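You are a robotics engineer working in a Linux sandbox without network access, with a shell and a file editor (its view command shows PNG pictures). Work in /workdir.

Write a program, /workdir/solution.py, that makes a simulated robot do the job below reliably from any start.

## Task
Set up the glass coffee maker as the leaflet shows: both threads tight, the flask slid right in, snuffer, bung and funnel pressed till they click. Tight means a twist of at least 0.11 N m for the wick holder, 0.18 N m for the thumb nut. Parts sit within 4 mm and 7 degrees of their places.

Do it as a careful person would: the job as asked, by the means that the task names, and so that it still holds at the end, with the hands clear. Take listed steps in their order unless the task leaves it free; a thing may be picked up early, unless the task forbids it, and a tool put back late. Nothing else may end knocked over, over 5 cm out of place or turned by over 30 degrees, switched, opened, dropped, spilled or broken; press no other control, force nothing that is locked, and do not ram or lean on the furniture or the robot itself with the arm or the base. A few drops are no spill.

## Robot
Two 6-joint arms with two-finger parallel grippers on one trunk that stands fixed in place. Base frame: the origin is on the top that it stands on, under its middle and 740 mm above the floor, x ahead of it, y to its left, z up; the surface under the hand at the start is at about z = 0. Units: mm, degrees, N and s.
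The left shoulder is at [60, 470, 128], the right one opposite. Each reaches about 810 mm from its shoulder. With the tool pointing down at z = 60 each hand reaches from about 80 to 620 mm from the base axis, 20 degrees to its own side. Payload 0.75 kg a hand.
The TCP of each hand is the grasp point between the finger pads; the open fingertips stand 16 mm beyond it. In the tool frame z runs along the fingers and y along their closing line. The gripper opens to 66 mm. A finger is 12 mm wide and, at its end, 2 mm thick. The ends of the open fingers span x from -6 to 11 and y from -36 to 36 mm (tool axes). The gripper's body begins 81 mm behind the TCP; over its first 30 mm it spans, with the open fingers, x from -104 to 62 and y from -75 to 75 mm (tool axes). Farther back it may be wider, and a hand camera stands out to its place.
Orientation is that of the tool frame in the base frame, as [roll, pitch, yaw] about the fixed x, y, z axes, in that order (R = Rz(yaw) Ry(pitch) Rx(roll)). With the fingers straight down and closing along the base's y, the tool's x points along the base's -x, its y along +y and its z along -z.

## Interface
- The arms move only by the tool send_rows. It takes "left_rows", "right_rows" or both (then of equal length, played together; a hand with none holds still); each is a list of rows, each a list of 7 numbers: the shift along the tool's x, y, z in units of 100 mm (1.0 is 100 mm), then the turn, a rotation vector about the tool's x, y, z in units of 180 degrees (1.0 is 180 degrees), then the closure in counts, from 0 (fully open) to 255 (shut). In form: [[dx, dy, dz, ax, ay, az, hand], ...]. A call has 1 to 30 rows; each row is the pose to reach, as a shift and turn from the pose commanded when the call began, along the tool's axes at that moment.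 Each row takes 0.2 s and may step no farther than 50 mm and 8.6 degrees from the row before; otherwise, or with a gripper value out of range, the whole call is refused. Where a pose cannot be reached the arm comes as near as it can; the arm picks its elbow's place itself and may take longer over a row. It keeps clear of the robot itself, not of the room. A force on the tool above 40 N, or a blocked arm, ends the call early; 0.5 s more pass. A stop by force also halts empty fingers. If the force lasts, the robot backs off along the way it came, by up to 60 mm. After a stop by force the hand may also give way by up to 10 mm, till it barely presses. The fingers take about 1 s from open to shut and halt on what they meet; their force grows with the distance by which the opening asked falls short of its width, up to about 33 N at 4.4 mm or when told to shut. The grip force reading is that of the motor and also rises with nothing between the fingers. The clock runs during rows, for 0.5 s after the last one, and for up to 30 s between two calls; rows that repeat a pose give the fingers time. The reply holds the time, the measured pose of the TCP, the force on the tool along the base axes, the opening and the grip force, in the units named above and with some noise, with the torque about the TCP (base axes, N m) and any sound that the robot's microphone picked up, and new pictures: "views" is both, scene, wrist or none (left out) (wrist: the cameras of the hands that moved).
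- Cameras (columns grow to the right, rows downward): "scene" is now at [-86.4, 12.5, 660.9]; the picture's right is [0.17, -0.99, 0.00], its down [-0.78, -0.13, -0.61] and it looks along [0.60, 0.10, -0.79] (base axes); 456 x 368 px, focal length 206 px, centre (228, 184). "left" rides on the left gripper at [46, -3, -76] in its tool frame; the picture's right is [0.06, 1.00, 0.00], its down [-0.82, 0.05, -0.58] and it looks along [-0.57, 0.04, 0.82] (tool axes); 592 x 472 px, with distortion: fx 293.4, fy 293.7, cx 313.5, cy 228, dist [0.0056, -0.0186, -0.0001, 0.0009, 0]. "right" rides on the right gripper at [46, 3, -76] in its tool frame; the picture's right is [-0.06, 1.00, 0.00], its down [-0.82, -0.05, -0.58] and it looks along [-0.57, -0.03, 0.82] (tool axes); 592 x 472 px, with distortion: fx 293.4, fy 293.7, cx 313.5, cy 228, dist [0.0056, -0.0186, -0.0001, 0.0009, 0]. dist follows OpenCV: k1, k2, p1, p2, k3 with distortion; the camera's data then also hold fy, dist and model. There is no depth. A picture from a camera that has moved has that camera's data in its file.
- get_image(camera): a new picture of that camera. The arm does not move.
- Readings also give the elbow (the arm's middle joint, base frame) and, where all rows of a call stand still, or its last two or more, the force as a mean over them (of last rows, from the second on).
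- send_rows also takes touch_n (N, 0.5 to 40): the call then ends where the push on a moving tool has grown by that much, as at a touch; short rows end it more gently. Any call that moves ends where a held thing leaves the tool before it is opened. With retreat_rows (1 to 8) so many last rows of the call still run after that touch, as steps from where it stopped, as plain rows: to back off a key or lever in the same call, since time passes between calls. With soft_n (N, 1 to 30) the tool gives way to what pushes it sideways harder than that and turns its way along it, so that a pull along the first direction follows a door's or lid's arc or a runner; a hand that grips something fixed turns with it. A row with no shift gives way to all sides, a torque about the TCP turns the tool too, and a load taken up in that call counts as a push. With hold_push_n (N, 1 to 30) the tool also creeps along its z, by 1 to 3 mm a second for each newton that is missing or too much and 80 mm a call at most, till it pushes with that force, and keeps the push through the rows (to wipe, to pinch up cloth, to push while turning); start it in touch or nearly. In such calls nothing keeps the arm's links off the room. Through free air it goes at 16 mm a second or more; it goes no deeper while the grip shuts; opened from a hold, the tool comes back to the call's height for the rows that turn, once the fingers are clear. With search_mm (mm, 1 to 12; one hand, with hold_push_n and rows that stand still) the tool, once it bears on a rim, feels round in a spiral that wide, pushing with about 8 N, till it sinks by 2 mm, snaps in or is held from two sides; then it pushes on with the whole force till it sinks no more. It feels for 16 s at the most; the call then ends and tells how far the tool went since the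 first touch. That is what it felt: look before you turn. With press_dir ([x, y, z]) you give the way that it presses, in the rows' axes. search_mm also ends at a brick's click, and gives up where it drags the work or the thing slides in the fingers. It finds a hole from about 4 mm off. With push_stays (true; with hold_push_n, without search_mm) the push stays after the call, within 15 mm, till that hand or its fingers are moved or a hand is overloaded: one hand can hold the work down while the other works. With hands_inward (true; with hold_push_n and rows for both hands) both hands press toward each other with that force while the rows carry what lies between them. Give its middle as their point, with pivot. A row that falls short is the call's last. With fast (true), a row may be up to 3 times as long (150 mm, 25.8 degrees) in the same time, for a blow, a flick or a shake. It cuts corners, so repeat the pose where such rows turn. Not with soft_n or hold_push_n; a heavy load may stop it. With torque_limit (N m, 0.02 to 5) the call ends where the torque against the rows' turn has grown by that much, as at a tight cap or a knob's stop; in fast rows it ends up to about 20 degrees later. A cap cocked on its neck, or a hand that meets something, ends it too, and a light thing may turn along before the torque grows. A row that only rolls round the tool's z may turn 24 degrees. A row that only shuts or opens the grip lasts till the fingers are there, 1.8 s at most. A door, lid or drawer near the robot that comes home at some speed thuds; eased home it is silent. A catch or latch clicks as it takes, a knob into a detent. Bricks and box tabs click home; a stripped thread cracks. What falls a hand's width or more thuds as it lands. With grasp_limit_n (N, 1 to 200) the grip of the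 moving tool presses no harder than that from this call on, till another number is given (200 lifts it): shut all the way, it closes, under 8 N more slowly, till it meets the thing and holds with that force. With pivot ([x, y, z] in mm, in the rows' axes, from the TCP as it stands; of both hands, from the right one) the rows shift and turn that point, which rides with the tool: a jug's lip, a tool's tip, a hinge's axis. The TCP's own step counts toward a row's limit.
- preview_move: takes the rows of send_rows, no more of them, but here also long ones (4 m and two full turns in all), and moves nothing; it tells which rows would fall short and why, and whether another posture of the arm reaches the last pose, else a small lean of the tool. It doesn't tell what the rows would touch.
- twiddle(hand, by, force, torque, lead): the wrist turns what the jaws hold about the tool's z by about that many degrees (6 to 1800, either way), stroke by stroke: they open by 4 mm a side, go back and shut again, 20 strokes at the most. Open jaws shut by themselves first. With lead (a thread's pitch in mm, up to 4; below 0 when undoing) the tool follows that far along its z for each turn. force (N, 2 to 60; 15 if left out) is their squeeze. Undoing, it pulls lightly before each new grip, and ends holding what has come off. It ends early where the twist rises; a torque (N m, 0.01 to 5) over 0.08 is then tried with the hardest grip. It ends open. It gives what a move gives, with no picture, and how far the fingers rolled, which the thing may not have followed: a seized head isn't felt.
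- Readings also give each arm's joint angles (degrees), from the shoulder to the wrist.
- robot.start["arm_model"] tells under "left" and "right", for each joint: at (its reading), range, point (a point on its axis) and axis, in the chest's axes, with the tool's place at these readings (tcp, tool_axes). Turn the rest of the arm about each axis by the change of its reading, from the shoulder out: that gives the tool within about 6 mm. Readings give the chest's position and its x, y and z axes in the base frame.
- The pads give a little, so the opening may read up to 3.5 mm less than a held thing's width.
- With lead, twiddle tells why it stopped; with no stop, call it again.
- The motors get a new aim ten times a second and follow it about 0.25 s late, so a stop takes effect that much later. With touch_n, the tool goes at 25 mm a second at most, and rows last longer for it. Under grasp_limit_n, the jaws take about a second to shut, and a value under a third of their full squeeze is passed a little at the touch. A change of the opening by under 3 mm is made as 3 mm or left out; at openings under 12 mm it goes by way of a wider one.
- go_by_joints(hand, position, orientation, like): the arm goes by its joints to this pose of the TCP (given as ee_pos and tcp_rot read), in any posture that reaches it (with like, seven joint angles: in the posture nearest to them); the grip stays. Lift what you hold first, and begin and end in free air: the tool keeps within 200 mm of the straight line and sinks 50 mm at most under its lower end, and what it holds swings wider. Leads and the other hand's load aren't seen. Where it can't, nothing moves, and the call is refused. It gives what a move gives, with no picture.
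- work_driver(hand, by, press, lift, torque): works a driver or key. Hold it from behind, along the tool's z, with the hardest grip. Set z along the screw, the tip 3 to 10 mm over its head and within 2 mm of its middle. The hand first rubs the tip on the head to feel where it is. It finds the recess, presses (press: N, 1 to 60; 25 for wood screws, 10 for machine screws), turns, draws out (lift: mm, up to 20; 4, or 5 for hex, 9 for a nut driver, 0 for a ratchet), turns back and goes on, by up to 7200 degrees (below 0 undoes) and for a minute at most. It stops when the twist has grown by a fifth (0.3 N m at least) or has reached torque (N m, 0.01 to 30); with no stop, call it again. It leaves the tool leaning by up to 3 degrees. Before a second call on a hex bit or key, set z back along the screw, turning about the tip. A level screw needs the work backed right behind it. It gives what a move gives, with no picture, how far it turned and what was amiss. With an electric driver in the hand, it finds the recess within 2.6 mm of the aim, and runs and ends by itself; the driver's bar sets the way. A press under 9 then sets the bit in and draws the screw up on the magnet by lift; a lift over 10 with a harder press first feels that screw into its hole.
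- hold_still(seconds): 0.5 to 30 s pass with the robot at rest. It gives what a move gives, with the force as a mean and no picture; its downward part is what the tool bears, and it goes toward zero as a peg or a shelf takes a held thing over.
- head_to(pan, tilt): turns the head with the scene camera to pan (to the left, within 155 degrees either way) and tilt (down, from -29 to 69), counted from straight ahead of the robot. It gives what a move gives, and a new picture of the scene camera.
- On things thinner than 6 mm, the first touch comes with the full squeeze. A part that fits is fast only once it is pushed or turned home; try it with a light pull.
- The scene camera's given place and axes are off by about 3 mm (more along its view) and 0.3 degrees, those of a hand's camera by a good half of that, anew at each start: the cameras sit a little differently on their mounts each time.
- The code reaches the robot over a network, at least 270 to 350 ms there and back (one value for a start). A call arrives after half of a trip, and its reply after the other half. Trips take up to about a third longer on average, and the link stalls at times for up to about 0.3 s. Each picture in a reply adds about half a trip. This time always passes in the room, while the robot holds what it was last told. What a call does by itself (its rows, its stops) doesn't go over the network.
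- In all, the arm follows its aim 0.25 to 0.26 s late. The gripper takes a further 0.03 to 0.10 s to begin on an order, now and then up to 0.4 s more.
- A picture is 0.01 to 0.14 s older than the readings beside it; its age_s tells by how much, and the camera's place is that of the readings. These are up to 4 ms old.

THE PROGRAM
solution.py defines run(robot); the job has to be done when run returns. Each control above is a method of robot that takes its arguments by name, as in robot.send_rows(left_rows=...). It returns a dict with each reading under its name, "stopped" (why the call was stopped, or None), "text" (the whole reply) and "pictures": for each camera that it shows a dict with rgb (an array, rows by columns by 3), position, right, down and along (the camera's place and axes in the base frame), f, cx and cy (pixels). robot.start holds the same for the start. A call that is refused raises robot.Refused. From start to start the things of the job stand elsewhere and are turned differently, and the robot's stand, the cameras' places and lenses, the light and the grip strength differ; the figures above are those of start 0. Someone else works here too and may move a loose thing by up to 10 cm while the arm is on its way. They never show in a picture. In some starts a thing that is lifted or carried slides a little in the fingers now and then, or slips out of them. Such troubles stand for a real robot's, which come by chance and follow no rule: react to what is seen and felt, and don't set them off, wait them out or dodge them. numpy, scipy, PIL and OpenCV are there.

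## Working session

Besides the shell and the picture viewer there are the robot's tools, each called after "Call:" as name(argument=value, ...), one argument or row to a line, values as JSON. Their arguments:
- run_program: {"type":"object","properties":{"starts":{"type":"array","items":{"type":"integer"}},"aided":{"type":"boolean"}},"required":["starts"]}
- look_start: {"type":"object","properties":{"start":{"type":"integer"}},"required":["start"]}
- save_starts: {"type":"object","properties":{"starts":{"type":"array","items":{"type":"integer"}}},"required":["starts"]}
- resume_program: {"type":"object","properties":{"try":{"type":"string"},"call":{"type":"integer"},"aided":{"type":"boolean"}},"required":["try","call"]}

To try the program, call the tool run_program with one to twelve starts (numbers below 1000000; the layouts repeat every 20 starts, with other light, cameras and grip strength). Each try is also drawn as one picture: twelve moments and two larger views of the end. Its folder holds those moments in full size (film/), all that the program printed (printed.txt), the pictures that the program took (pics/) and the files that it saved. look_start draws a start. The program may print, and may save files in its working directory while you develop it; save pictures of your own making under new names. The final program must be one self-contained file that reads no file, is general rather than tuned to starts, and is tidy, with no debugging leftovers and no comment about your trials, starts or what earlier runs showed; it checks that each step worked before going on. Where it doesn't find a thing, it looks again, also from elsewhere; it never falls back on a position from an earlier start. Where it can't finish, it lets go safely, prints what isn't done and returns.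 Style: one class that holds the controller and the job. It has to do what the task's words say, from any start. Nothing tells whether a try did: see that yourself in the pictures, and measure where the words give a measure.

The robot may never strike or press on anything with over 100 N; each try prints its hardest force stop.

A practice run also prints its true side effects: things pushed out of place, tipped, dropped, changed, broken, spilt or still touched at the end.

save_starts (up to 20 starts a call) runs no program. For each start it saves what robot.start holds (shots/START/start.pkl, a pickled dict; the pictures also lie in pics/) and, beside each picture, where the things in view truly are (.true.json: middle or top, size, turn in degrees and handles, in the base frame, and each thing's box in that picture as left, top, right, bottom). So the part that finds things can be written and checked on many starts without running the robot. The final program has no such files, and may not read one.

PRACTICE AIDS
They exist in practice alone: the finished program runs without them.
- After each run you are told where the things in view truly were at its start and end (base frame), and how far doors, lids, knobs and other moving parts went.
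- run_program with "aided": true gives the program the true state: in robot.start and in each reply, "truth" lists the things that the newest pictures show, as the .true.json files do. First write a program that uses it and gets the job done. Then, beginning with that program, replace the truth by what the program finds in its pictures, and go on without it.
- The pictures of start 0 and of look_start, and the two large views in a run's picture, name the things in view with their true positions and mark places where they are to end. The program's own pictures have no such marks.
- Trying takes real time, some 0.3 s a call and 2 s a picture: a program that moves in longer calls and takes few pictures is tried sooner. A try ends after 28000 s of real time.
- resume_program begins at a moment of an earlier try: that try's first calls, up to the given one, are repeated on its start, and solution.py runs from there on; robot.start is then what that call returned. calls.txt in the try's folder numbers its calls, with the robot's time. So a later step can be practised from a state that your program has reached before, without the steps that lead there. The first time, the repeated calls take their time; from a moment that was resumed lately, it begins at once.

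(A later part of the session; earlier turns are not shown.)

```bash
cd /workdir; ls; ls src dev; wc -l src/*; cat src/a_geometry.py
```

```text
dev
mkp.sh
old
pics
runs
shots
solution.py
src
start0
tab.py
dev:
an1.py
an2.py
an3.py
an4.py
an5.py
base0.py
bp.py
cal.pkl
cal0.py
cal1.py
col.pkl
col.py
col2.py
dev
e1.py
e10.py
e11.py
e12.py
e13.py
e14.py
e15.py
e16.py
e2.py
e3.py
e4.py
e5.py
e6.py
e7.py
e8.py
e9.py
fo.py
fo1.py
kin.py
kin0.py
lay.py
mot0.py
ov.py
phys0.py
pics
plot.py
runs
sc.py
sc1.py
sc2.py
sc3.py
sc4.py
show.py
truth.py
tsurvey.py
vis0.py
zoom.py

src:
a_geometry.py
b_shapes.py
c_vision.py
e_world.py
f_motion.py
  202 src/a_geometry.py
  166 src/b_shapes.py
  175 src/c_vision.py
  235 src/e_world.py
  182 src/f_motion.py
  960 total
"""Set up the glass coffee maker with two arms.

Poses are 4 x 4 matrices; lengths are in mm, angles in degrees and forces in N.
"""
from types import SimpleNamespace

import cv2
import numpy as np
from scipy.spatial.distance import cdist
from scipy.spatial.transform import Rotation

X, Y, Z = range(3)
UP = np.array([0.0, 0.0, 1.0])


# ------------------------------------------------------------------ poses

def shift(*offset):
    """Pure shift, given as three numbers or as an array of vectors."""
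    offset = np.asarray(offset[0] if len(offset) == 1 else offset, float)
    pose = np.tile(np.eye(4), offset.shape[:-1] + (1, 1))
    pose[..., :3, 3] = offset
    return pose


def spin(axis, degrees):
    """Pure turn about X, Y or Z."""
    angle = np.radians(np.asarray(degrees, float))
    i, j = (axis + 1) % 3, (axis + 2) % 3
    pose = np.tile(np.eye(4), angle.shape + (1, 1))
    pose[..., i, i] = pose[..., j, j] = np.cos(angle)
    pose[..., j, i] = np.sin(angle)
    pose[..., i, j] = -np.sin(angle)
    return pose


def nudge(six):
    """The pose with this shift and rotation vector."""
    six = np.asarray(six, float)
    pose = shift(six[..., :3])
    pose[..., :3, :3] = Rotation.from_rotvec(np.radians(six[..., 3:])).as_matrix()
    return pose


def six_of(pose):
    """The shift and rotation vector of a pose."""
    turn = Rotation.from_matrix(pose[..., :3, :3]).as_rotvec()
    return np.concatenate([pose[..., :3, 3], np.degrees(turn)], -1)


def carry(pose, points):
    return points @ np.swapaxes(pose[..., :3, :3], -1, -2) + pose[..., None, :3, 3]


def line(start, end, mm, degrees):
    """Poses on the straight way from start to end, at most these steps apart."""
    way = six_of(inv(start) @ end)
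    count = int(max(norm(way[:3]) / mm, norm(way[3:]) / degrees)) + 1
    return start @ nudge(np.arange(1, count + 1)[:, None] / count * way)


def moved(pose, point):
    return (pose @ [*point, 1])[..., :3]


def lean_of(pose):
    """How far a pose's z axis is from upright."""
    return np.degrees(np.arccos(np.clip(pose[..., 2, 2], -1, 1)))


def heading_of(pose):
    return np.degrees(np.arctan2(pose[..., 1, 0], pose[..., 0, 0]))


def wrap(degrees):
    return (np.asarray(degrees) + 180) % 360 - 180


def norm(vectors):
    return np.linalg.norm(vectors, axis=-1)


def unit(vectors):
    return vectors / np.maximum(norm(vectors), 1e-9)[..., None]


inv = np.linalg.inv


# -------------------------------------------------------------------- arm

HANDS = ("left", "right")
OTHER = {"left": "right", "right": "left"}
UPPER_ARM = np.array([59.55, 0.0, 300.0])
FOREARM, HAND_LENGTH = 300.0, 199.8
JOINT_AXES = (Z, Y, Y, Z, Y, Z)
JOINT_OFFSETS = shift([(0, 0, 0), (0, 0, 0), UPPER_ARM, (0, 0, FOREARM), (0, 0, 0), (0, 0, 0)])
JOINT_LOW = np.array([-170.0, -60, 14, -170, 12, -170])
JOINT_HIGH = np.array([170.0, 66, 170, 170, 122, 170])
JOINT_EFFORT = np.array([1.0, 1.0, 0.8, 0.5, 0.5, 0.3])
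LINK_WEIGHTS = ((1, 7.8, (42, 0, 210)), (2, 7.4, (0, 0, 165)), (5, 9.3, (-6, 0, 90)))
FRICTION = np.array([0.35, 0.55, 0.42, 0.06, 0.06, 0.2])
SAG = np.array([0.0, 0.15, 0.15, 1.3, 0.6, 0.0])
COMPLIANCE = np.degrees(1 / np.array([43.0, 265, 227, 20, 37.1, 22]))
WIDEST = 66.0
PAD = shift(0, 0, 8)


def links(shoulder, joints):
    """The frames after each joint and, last, that of the tool."""
    frames = [shift(shoulder)]
    for k, axis in enumerate(JOINT_AXES):
        frames.append(frames[-1] @ JOINT_OFFSETS[k] @ spin(axis, joints[..., k]))
    return np.stack(frames[1:] + [frames[-1] @ shift(0, 0, HAND_LENGTH)], -3)


def twists(frames):
    """Per joint, the motion (shift at the origin, turn) that one radian of it gives."""
    axes = np.stack([frames[..., k, :3, axis] for k, axis in enumerate(JOINT_AXES)], -2)
    return np.concatenate([np.cross(frames[..., :6, :3, 3], axes), axes], -1)


def joint_torques(frames, point, force):
    """The torques (N m) that a force at a point exerts on the joints."""
    wrench = np.concatenate([np.broadcast_to(force, point.shape), np.cross(point, force)], -1)
    return (twists(frames) @ wrench[..., None])[..., 0] / 1000


def own_weight(joints):
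    frames = links(np.zeros(3), joints)
    return sum(joint_torques(frames, moved(frames[..., link, :, :], centre), -weight * UP)
               * (np.arange(6) <= link) for link, weight, centre in LINK_WEIGHTS)


def inverse(shoulder, pose):
    """The joints for a tool pose, elbow up and wrist bent forward."""
    wrist = pose[..., :3, 3] - HAND_LENGTH * pose[..., :3, 2] - shoulder
    upper, crank = norm(UPPER_ARM), np.arctan2(UPPER_ARM[0], UPPER_ARM[2])
    bend = np.arccos(np.clip((norm(wrist) ** 2 - upper ** 2 - FOREARM ** 2) / (2 * upper * FOREARM), -1, 1))
    lean = (np.arctan2(norm(wrist[..., :2]), wrist[..., 2]) - crank
            - np.arctan2(FOREARM * np.sin(bend), upper + FOREARM * np.cos(bend)))
    arm = np.degrees([np.arctan2(wrist[..., 1], wrist[..., 0]), lean, bend + crank])
    rest = np.swapaxes(spin(Z, arm[0]) @ spin(Y, arm[1] + arm[2]), -1, -2) @ pose
    hand = np.degrees([np.arctan2(rest[..., 1, 2], rest[..., 0, 2]), np.arccos(np.clip(rest[..., 2, 2], -1, 1)),
                       np.arctan2(rest[..., 2, 1], -rest[..., 2, 0])])
    return np.stack([*arm, *hand], -1)


def joint_room(joints):
    return np.minimum(joints - JOINT_LOW, JOINT_HIGH - joints).min(-1)


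def chart(shoulder, pose):
    """A tool pose as azimuth, radius and height round a shoulder, heading from that azimuth, bank and tilt."""
    x, y, z = pose[:3, 3] - shoulder
    azimuth, heading, bank, tilt = np.degrees([np.arctan2(y, x), np.arctan2(-pose[0, 1], pose[1, 1]),
                                               np.arcsin(pose[2, 1]), np.arctan2(-pose[2, 0], -pose[2, 2])])
    return np.array([azimuth, np.hypot(x, y), z, wrap(heading - azimuth), bank, tilt])


def unchart(shoulder, charted):
    azimuth, radius, z, heading, bank, tilt = np.moveaxis(charted, -1, 0)
    return (shift(shoulder) @ spin(Z, azimuth) @ shift(np.stack([radius, 0 * z, z], -1))
            @ spin(Z, heading) @ spin(X, bank) @ spin(Y, 180 - tilt))


def hand_pose(point, heading, tilt):
    """The tool with its pads at a point, closing level; tilt swings the fingers from straight down toward heading."""
    return shift(point) @ spin(Z, heading) @ spin(Y, 180 - np.asarray(tilt, float)) @ inv(PAD)


def paired(balls):
    """Balls (x, y, z, radius) and their mirror images across y."""
    balls = np.array(balls, float)
    return np.vstack([balls, balls * [1, -1, 1, 1]])


def finger_balls(gap):
    return paired([(edge * x, gap / 2 + y, z, radius) for edge in (-1, 1) for x, y, z, radius in (
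        (4.5, 1, 14, 2), (6, 2, 8, 2.5), (7.5, 2.5, 1, 3), (9, 4, -8, 4), (11, 5, -19, 5.5), (13, 7, -32, 7.5),
        (15, 10, -48, 11), (12, 14, -68, 16))])


def finger_slices(gap):
    """The corners of convex pieces that make up the fingers."""
    cuts = [[(edge * width, gap / 2 + y, z) for edge in (-1, 1) for y in (0, thickness)]
            for z, width, thickness in FINGER_CUTS]
    pieces = np.array([near + far for near, far in zip(cuts, cuts[1:])])
    return np.vstack([pieces, pieces * [1, -1, 1]])


FINGER_CUTS = ((16, 6, 2), (6, 9, 4.6), (-10, 13.5, 8.7), (-28, 19, 13.3), (-42, 23, 17), (-46, 22, 42), (-72, 22, 42))
HAND_BALLS = np.vstack([
    [(48, 0, -80, 15), (28, 0, -88, 13), (0, 0, -100, 22), (-45, 0, -125, 20), (0, 0, -130, 36), (0, 0, -165, 34),
     (0, 0, -200, 38)],
    paired([(-72, 8, -120, 19), (-92, 12, -104, 20), (-102, 12, -122, 19)]),
    paired([(x, y, -96, 15) for x in (-8, 8) for y in (20, 42, 63)])])
ARM_BALLS = ([(1, (0, 0, z), 32) for z in range(60, 271, 30)] + [(1, (0, 0, 300), 42), (2, (0, 0, 0), 45)]
             + [(2, (0, 0, z), 30 if z < 150 else 36) for z in range(30, 271, 30)])
FIXED_BALLS = np.vstack([
    paired([(60, 470, 10, 112), (60, 470, 110, 85), (-50, 470, 10, 68), (-100, 470, 10, 68), (-145, 470, 10, 68)]),
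    [(0, 0, 20, 54)] + [(-0.14 * z, 0, z, 33) for z in range(60, 540, 20)]])
```

```bash
cd /workdir; cat src/b_shapes.py; cat src/c_vision.py
```

```text
# ----------------------------------------------------------------- shapes

STAND, BURNER, WICK, SNUFFER = "stand", "burner", "wick holder", "snuffer"
BRACKET, NUT, FLASK, BUNG = "bracket", "thumb nut", "flask", "bung"
FUNNEL, ROD, LID, RACK = "funnel", "filter rod", "lid", "funnel holder"
POST = shift(-72, 0, 0)
FIELD_SCALE, FIELD_RIM = 3, 12


def solid(paint, outline, heights=None, frame=np.eye(4)):
    """A body turned from an (r, z) outline or, with heights, drawn up from an (x, y) outline."""
    outline = np.array(outline, float)
    drawn = outline.copy()
    if heights is None:
        drawn[drawn[:, 0] == 0, 0] = -FIELD_RIM
    corner = drawn.min(0) - FIELD_RIM
    size = np.ceil((drawn.max(0) + FIELD_RIM - corner) * FIELD_SCALE).astype(int)
    inside = np.zeros(size[::-1], np.uint8)
    cv2.fillPoly(inside, [np.round((drawn - corner) * FIELD_SCALE).astype(np.int32)], 1)
    field = cv2.distanceTransform(1 - inside, cv2.DIST_L2, 5) - cv2.distanceTransform(inside, cv2.DIST_L2, 5)
    return SimpleNamespace(paint=paint, outline=outline, heights=heights, frame=frame, unframe=inv(frame),
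                           corner=corner, field=field.T / FIELD_SCALE)


def box(paint, xs, ys, zs):
    return solid(paint, [(xs[0], ys[0]), (xs[1], ys[0]), (xs[1], ys[1]), (xs[0], ys[1])], zs)


def placed(solids, pose):
    return [SimpleNamespace(**{**vars(body), "frame": pose @ body.frame, "unframe": body.unframe @ inv(pose)})
            for body in solids]


def arc(x, y, radius, start, end, count):
    angles = np.radians(np.linspace(start, end, count))
    return list(zip(x + radius * np.cos(angles), y + radius * np.sin(angles)))


def mirrored(half):
    return half + [(x, -y) for x, y in half[::-1]]


def distance_to(solids, points):
    """Signed distance from points to a shape; a solid painted None is a hole in those before it."""
    distance = np.full(points.shape[:-1], np.inf)
    for body in solids:
        local = points @ body.unframe[:3, :3].T + body.unframe[:3, 3]
        flat = local[..., :2] if body.heights else np.stack([norm(local[..., :2]), local[..., 2]], -1)
        cell = (flat - body.corner) * FIELD_SCALE
        nearest = np.clip(cell, 0, np.array(body.field.shape) - 1)
        index = np.rint(nearest).astype(int)
        gap = body.field[index[..., 0], index[..., 1]] + norm(cell - nearest) / FIELD_SCALE
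        if body.heights:
            beyond = np.maximum(body.heights[0] - local[..., 2], local[..., 2] - body.heights[1])
            gap = np.hypot(np.maximum(gap, 0), np.maximum(beyond, 0)) + np.minimum(np.maximum(gap, beyond), 0)
        distance = np.minimum(distance, gap) if body.paint else np.maximum(distance, -gap)
    return distance


def rim_points(outline, step):
    """Points along a closed outline, with the outward normals."""
    sides = np.roll(outline, -1, 0) - outline
    ends = np.cumsum(norm(sides))
    along = np.arange(step / 2, ends[-1], step)
    side = np.searchsorted(ends, along)
    forward = unit(sides[side])
    return outline[side] + sides[side] + (along - ends[side])[:, None] * forward, forward[:, ::-1] * [1, -1]


def skin(solids, step):
    """Evenly spread points on a shape's surface, with their normals and paints."""
    points, normals, paints = [], [], []
    for body in filter(lambda body: body.paint, solids):
        rim, outward = rim_points(body.outline, step)
        if body.heights:
            low, high = body.heights
            levels = np.linspace(low, high, 2 * int((high - low) / step + 1) + 1)[1::2]
            rows = [(*at, z, *out, 0) for at, out in zip(rim, outward) for z in levels]
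            stride = max(1, round(step * FIELD_SCALE))
            grid = np.argwhere(body.field[::stride, ::stride] < -0.5) * stride / FIELD_SCALE + body.corner
            rows += [(*at, z, 0, 0, out) for at in grid for z, out in ((low, -1), (high, 1))]
        else:
            rows = [(r * c, r * s, z, nr * c, nr * s, nz) for (r, z), (nr, nz) in zip(rim, outward) if r > 0.1
                    for c, s in arc(0, 0, 1, z * 40, z * 40 + 360, int(6.3 * r / step) + 3)[1:]]
        rows = np.array(rows).reshape(-1, 6)
        points.append(carry(body.frame, rows[:, :3]))
        normals.append(rows[:, 3:] @ body.frame[:3, :3].T)
        paints += [body.paint] * len(rows)
    return np.vstack(points), np.vstack(normals), np.array(paints)


def contour(solids, eye, step):
    """Points on a shape's edges and silhouettes, each with the normal of the plane through its edge and the eye."""
    points, tangents = [], []
    for body in solids:
        viewpoint = moved(body.unframe, eye)
        sides = unit(np.roll(body.outline, -1, 0) - body.outline)
        sharp = (sides * np.roll(sides, 1, 0)).sum(1) < 0.88
        rim, outward = rim_points(body.outline, step)
        if body.heights:
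            facing = ((viewpoint[:2] - body.outline) * sides[:, ::-1]) @ [1, -1] > 0
            rows = [(*at, z, -out[1], out[0], 0) for at, out in zip(rim, outward) for z in body.heights]
            rows += [(*at, z, 0, 0, 1) for at in body.outline[sharp | (facing != np.roll(facing, 1))]
                     for z in np.arange(body.heights[0] + step / 2, body.heights[1], step)]
        else:
            rows = [(r * c, r * s, z, -s, c, 0) for r, z in body.outline[sharp] if r > 1
                    for c, s in arc(0, 0, 1, 0, 360, int(6.3 * r / step) + 5)[1:]]
            bearing, distance = np.arctan2(viewpoint[1], viewpoint[0]), norm(viewpoint[:2])
            for (r, z), (nr, nz) in zip(rim, outward):
                reach = r * nr - nz * (viewpoint[2] - z)
                if r > 0.5 and abs(reach) < abs(nr) * distance:
                    rows += [(r * np.cos(angle), r * np.sin(angle), z, -nz * np.cos(angle), -nz * np.sin(angle), nr)
                             for angle in bearing + np.arccos(reach / nr / distance) * np.array([-1, 1])]
        rows = np.array(rows).reshape(-1, 6)
        points.append(carry(body.frame, rows[:, :3]))
        tangents.append(rows[:, 3:] @ body.frame[:3, :3].T)
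    points = np.vstack(points)
    return points, unit(np.cross(np.vstack(tangents), points - eye))


SHAPES = {
    STAND: [
        solid("steel", mirrored(arc(0, 0, 62, 2, 156.3, 40) + [(-88, 16.7), (-92, 11.7)]), (0, 11.7)),
        solid(None, [(0, 5), (27.8, 5), (27.8, 11.7), (0, 11.7)]),
        solid("steel", [(0, 11.7), (10.8, 11.7), (6.9, 22.9), (6.9, 174), (11.7, 174), (11.7, 176.5), (0, 176.5)],
              frame=POST),
        box("steel", (-76.6, -67.4), (-4.6, 4.6), (176.5, 193.9)),
        solid("steel", [(0, 193.9), (2.4, 193.9), (2.4, 207), (0, 207)], frame=POST)],
    BURNER: [solid("copper", [(0, 0), (26, 0), (26, 21.2), (10.9, 26), (10.9, 36), (7.85, 36), (7.85, 26), (0, 26)])],
    WICK: [
        solid("brass", [(0, 0), (15.3, 0), (15.3, 14.8), (4.6, 14.8), (4.6, 21.6), (0, 21.6)]),
        solid("white", [(0, 21.6), (3.3, 21.6), (3.3, 27), (0, 27)])],
    SNUFFER: [solid("steel", [(0, 0), (9, 0), (9, 15.3), (5, 17.4), (0, 18)])],
    NUT: [solid("brass", [(0, 0), (9.5, 0), (9.5, 11.4), (13.8, 11.4), (13.8, 21.3), (0, 23)])],
    BUNG: [solid("red", [(6.5, 0), (14.5, 0), (14.5, 14), (21, 14), (21, 24), (8.7, 24), (6.5, 22)])],
    FLASK: [
        solid("glass", [(0, 0)] + arc(0, 35.6, 40, -62, 62, 14) + [(18.8, 110.2), (0, 110.2)]),
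        solid("dark", [(18.6, 110.2), (25.9, 110.2), (25.9, 125), (18.6, 125)])],
    LID: [solid("dark", [(0, 0), (30.7, 0), (30.7, 5), (37, 5), (37, 8.8), (4.7, 12.2), (4.7, 25.5)]
                + arc(7.2, 28.5, 3, -90, 0, 5) + arc(6.2, 30, 4, 0, 90, 6) + [(0, 34)])],
    BRACKET: [
        solid("dark", mirrored([(12.4, 8.6), (9.4, 11.6), (-9.6, 11.6), (-12.6, 8.6)]), (0, 20)),
        box(None, (-4.8, 4.8), (-4.8, 4.8), (0, 20)),
        solid("dark", mirrored(arc(72.2, 0, 19.9, 175, 90, 10) + [(95.4, 19.9), (103.4, 23.9), (103.4, 28)]
                               + arc(72.2, 0, 28, 90, 161.5, 10) + [(12.4, 8.9)]), (0, 10))],
    FUNNEL: [
        solid("glass", [(4.6, 0), (6.8, 0), (6.8, 112), (14, 112), (14, 127), (19.5, 128), (24.5, 131), (28.8, 136),
                        (32.2, 143), (34.3, 150), (35, 159), (35, 217), (32.5, 217), (32.5, 159), (30, 144), (23, 133),
                        (4.6, 130)]),
        solid("white", [(34.8, 201.5), (35.1, 201.5), (35.1, 204.5), (34.8, 204.5)])],
    ROD: [solid("white", [(0, 0), (3, 0), (3, 43), (17, 43), (17, 45), (10.5, 53), (3, 53), (3, 100.6), (6.5, 102.6),
                          (6.5, 117), (0, 117)])],
    RACK: [
        box("wood", (-75, 75), (-40, 40), (0, 11.5)), box("wood", (-58, -4), (-23.5, 23), (119, 130)),
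        box("wood", (-58, -4), (-23.5, 23), (40, 50)), box("wood", (-58, -4), (23, 33.6), (11.5, 130)),
        box("wood", (30.5, 69.5), (-22, 17), (11.5, 60))],
}
IN_RACK = {FUNNEL: shift(-30, 0, 18), ROD: shift(50, 0, 16)}
ANGULAR = (STAND, BRACKET, RACK)
TRUNK = [solid("dark", [(0, 0), (45, 0), (45, 90), (0, 90)]),
         solid("dark", [(0, 0), (32, 0), (32, 700), (0, 700)], frame=spin(Y, -8))]
ARM_BASE = [solid("dark", [(0, 0), (128, 0), (110, 60), (108, 150), (60, 185), (0, 185)])]
SKINS = {name: skin(solids, 9)[0] for name, solids in SHAPES.items()}
GIRTH = {name: norm(points[:, :2]).max() for name, points in SKINS.items()}


# --------------------------------------------------------------- pictures

# Colours as logarithms of green, red over green and green over blue, less those of the table's wood.
PAINTS = {
    "table": [(0, 0, 0), (-0.25, 0.02, 0.04)],
    "wood": [(-0.1, 0, -0.02), (-0.45, 0.08, 0.08)],
    "steel": [(0.15, -0.18, -0.36), (-0.25, -0.15, -0.3), (-0.55, -0.04, -0.12)],
    "white": [(0.2, -0.18, -0.33), (-0.1, -0.12, -0.22)],
    "dark": [(-0.65, -0.16, -0.34), (-1.0, -0.12, -0.28), (-0.9, -0.02, -0.08), (-1.4, -0.08, -0.22)],
    "glass": [(-0.22, -0.1, -0.1)],
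    "brass": [(-0.45, 0.05, 0.26), (-0.7, 0.1, 0.45), (-0.8, 0.18, 0.55), (-0.15, 0.0, 0.2)],
    "copper": [(-0.3, 0.22, -0.02), (-0.7, 0.28, 0.08), (-1.0, 0.4, 0.28), (-1.1, 0.25, 0.05)],
    "red": [(-0.5, 0.42, -0.2), (-0.9, 0.55, -0.12), (-1.3, 0.6, -0.1)],
}
PAINT_SPREAD = np.array([0.22, 0.05, 0.1], np.float32)
TO_HUES = np.array([[0, 1, 0], [1, -1, 0], [0, 1, -1]], np.float32)
UNCOVERED = 1e4
PLAN_CELL, PLAN_CORNER, PLAN_SIZE = 5.0, np.array([-600.0, -900.0]), (300, 360)


def lens_pose(picture):
    pose = shift(picture["position"])
    pose[:3, :3] = Rotation.from_matrix(np.array([picture[axis] for axis in ("right", "down", "along")]).T).as_matrix()
    return pose


def view_of(camera, picture):
    """A picture with its colours and edge directions worked out."""
    sharp = cv2.GaussianBlur(picture["rgb"].astype(np.float32), (0, 0), 0.7)
    tone = np.log(sharp + 25)
    across, down = (cv2.Sobel(tone, cv2.CV_32F, *order) / 8 for order in ((1, 0), (0, 1)))
    grain = np.dstack([(across ** 2 - down ** 2).sum(2), 2 * (across * down).sum(2)])
    grain /= (norm(grain) + 0.03 ** 2)[..., None]
    return SimpleNamespace(
        camera=camera, sharp=sharp, hues=tone @ TO_HUES.T, grain=cv2.GaussianBlur(grain, (0, 0), 0.8), paints={},
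        focal=np.array([picture["f"], picture.get("fy", picture["f"])]), centre=(picture["cx"], picture["cy"]),
        bend=picture.get("dist", np.zeros(5)), cover=np.full(sharp.shape[:2], UNCOVERED, np.float32), wood=None)


def project(view, points):
    """The pixels of points that are given in the camera's frame."""
    depth = np.maximum(points[..., 2], 1)
    x, y = points[..., 0] / depth, points[..., 1] / depth
    k1, k2, p1, p2, _ = view.bend
    square = np.minimum(x * x + y * y, 2.2)
    swell = 1 + square * (k1 + square * k2) + 2 * (p1 * np.clip(y, -2, 2) + p2 * np.clip(x, -2, 2))
    return np.stack([x * swell + p2 * square, y * swell + p1 * square], -1) * view.focal + view.centre


def cells_of(view, points):
    """Row and column of each point, and whether it shows there, in front of the robot."""
    rows, columns = view.cover.shape
    pixels = np.clip(project(view, points) + 0.5, 0, [columns - 1, rows - 1]).astype(int)
    cells = pixels[..., 1], pixels[..., 0]
    return cells, view.cover[cells] > points[..., 2]


def cover_with(view, pieces, balls, blur):
    """Note at each pixel how near the robot comes, from convex pieces and balls in the camera's frame."""
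    balls = balls[balls[:, 2] > balls[:, 3] + 5]
    ring = np.array(arc(0, 0, 1, 0, 360, 13))
    toward = unit(balls[:, :3])
    right = unit(np.cross(toward, [0, 1, 0.01]))
    hoops = balls[:, None, :3] + balls[:, 3, None, None] * (ring @ np.stack([right, np.cross(toward, right)], 1))
    shapes = [(piece[:, 2].mean() - 4, piece) for piece in pieces if piece[:, 2].max() > 5]
    for depth, corners in sorted(shapes + list(zip(balls[:, 2] - balls[:, 3], hoops)), key=lambda shape: -shape[0]):
        pixels = np.clip(project(view, corners), -9000, 9000).round().astype(np.int32)
        cv2.fillConvexPoly(view.cover, cv2.convexHull(pixels), float(depth))
    view.cover[[0, -1]] = view.cover[:, [0, -1]] = -UNCOVERED
    view.cover = cv2.erode(view.cover, cv2.getStructuringElement(cv2.MORPH_ELLIPSE, (2 * blur + 1,) * 2))


def likeness(view, paint):
    """For each pixel, how sure it is that it shows this paint."""
    if paint not in view.paints:
        scaled = (view.hues - view.wood) / PAINT_SPREAD

        def near(colours):
            return sum(np.exp(-0.5 * cv2.transform((scaled - np.float32(colour) / PAINT_SPREAD) ** 2, np.ones((1, 3))))
                       for colour in colours)
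        own = near(PAINTS[paint])
        view.paints[paint] = own / (own + 0.03 + (paint not in ("table", "wood")) * 2 * near(PAINTS["table"]))
    return view.paints[paint]


def colour_match(view, spots, paints):
    """How well spots in the camera's frame show their paints; those out of sight count for nothing."""
    (rows, columns), shown = cells_of(view, spots)
    total = 0
    for paint in set(paints):
        own = paints == paint
        total = total + ((likeness(view, paint)[rows[..., own], columns[..., own]] - 0.3) * shown[..., own]).sum(-1)
    return total / max(len(paints), 1)


def evidence(view, model, poses):
    """How strongly the picture speaks for each of some similar poses of a model."""
    across = unit((model.normals @ poses[0, :3, :3].T)[:, :2])
    doubled = np.stack([across[:, 0] ** 2 - across[:, 1] ** 2, 2 * across.prod(1)], -1)
    cells, shown = cells_of(view, carry(poses, model.points))
    edges = (((view.grain[cells] * doubled).sum(-1) - 0.2) * shown).mean(-1)
    return 50 * edges + 25 * colour_match(view, carry(poses, model.spots), model.paints)


def search(view, model, prior, spread, random):
    """The pose near a prior that the picture speaks for best, by rounds of trying many and keeping the best."""
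    values, vectors = np.linalg.eigh(spread)
    root = vectors * np.sqrt(np.maximum(values, 0))
    pixels = project(view, carry(prior @ nudge(np.vstack([np.zeros(6), root.T])), model.points))
    sways = np.median(norm(pixels[1:] - pixels[0]), 1)
    tried = np.zeros((1, 6))
    width = 1.3
    while width * norm(sways) > 0.9:
        count = int(np.clip(12 * (width * norm(sways)) ** 1.5, 100, 1500))
        tried = np.vstack([tried, tried[random.integers(len(tried), size=count)]
                           + random.normal(size=(count, 6)) * width])
        scores = evidence(view, model, prior @ nudge(tried @ root.T)) - 0.5 * norm(tried) ** 2
        tried = tried[np.argsort(-scores)[:count // 50 + 2]]
        width *= 0.4
    return prior @ nudge(root @ tried[0])


def find_edges(view, pixels, across, reach):
    """Along the line through each pixel, the offset of the likeliest edge and its contrast."""
    offsets = np.arange(-reach - 1, reach + 1.01, 0.5)
    lines = pixels[:, None] + offsets[:, None] * across[:, None]
    profile = sum(cv2.remap(view.sharp, np.float32(lines + aside * across[:, None, ::-1] * [-1, 1]), None,
                            cv2.INTER_CUBIC, borderMode=cv2.BORDER_REPLICATE) for aside in (-1, 0, 1)) / 3
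    slope = norm(profile[:, 2:] - profile[:, :-2])
    before, at, after = slope[:, :-2], slope[:, 1:-1], slope[:, 2:]
    contrast = at / (profile[:, 2:-2].mean(2) + 25) * (at > before) * (at >= after)
    best = np.arange(len(pixels)), (contrast / (contrast + 0.05) * np.exp(-(offsets[2:-2] / reach) ** 2)).argmax(1)
    refinement = np.clip((before - after)[best] / np.minimum((before - 2 * at + after)[best], -1e-6), -1, 1) / 4
    return offsets[2:-2][best[1]] + refinement, contrast[best]


def snap(view, model, pose, prior, spread):
    """Lay a model's edges onto the picture's; gives the pose, what the picture tells of it and how well it fits."""
    for reach in (4, 3, 2):
        points, normals = carry(pose, model.points), model.normals @ pose[:3, :3].T
        cells, shown = cells_of(view, points)
        across = unit(normals[:, :2])
        offsets, contrast = find_edges(view, project(view, points), across, reach)
        slope = np.c_[model.normals, np.radians(np.cross(model.points, model.normals))]
        slope *= (view.focal[0] / np.maximum(points[:, 2] * norm(normals[:, :2]), 1))[:, None]
        strayed, step = six_of(inv(prior) @ pose), np.zeros(6)
        for _ in range(4):
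            misses = offsets - slope @ step
            fitting = shown * contrast ** 2 / (contrast ** 2 + 0.035 ** 2) / (1 + (misses / (0.35 * reach)) ** 2)
            grasp = slope.T @ (slope * fitting[:, None])
            pull = slope.T @ (fitting * offsets)
            step = spread @ np.linalg.solve(np.eye(6) + grasp @ spread, pull + grasp @ strayed) - strayed
        pose = pose @ nudge(step)
    return SimpleNamespace(pose=pose, weight=grasp, pull=pull - grasp @ step, shown=shown.sum(),
                           fit=fitting.sum() / max(shown.sum(), 1))


def plan_points():
    """The points of the table's plane that the cells of its plan stand for."""
    cells = np.stack(np.meshgrid(*map(np.arange, PLAN_SIZE)), -1)
    return np.dstack([cells * PLAN_CELL + PLAN_CORNER, np.zeros(cells.shape[:2])])


def half_planes(corners):
    """A convex polygon as outward normals and offsets."""
    corners = cv2.convexHull(np.float32(corners))[:, 0].astype(float)
    normals = unit(np.roll(corners, -1, 0) - corners)[:, ::-1] * [1, -1]
    return normals, (normals * corners).sum(1)


def beyond(polygon, points):
    """How far points lie outside a convex polygon."""
    return (points[..., :2] @ polygon[0].T - polygon[1]).max(-1)
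```

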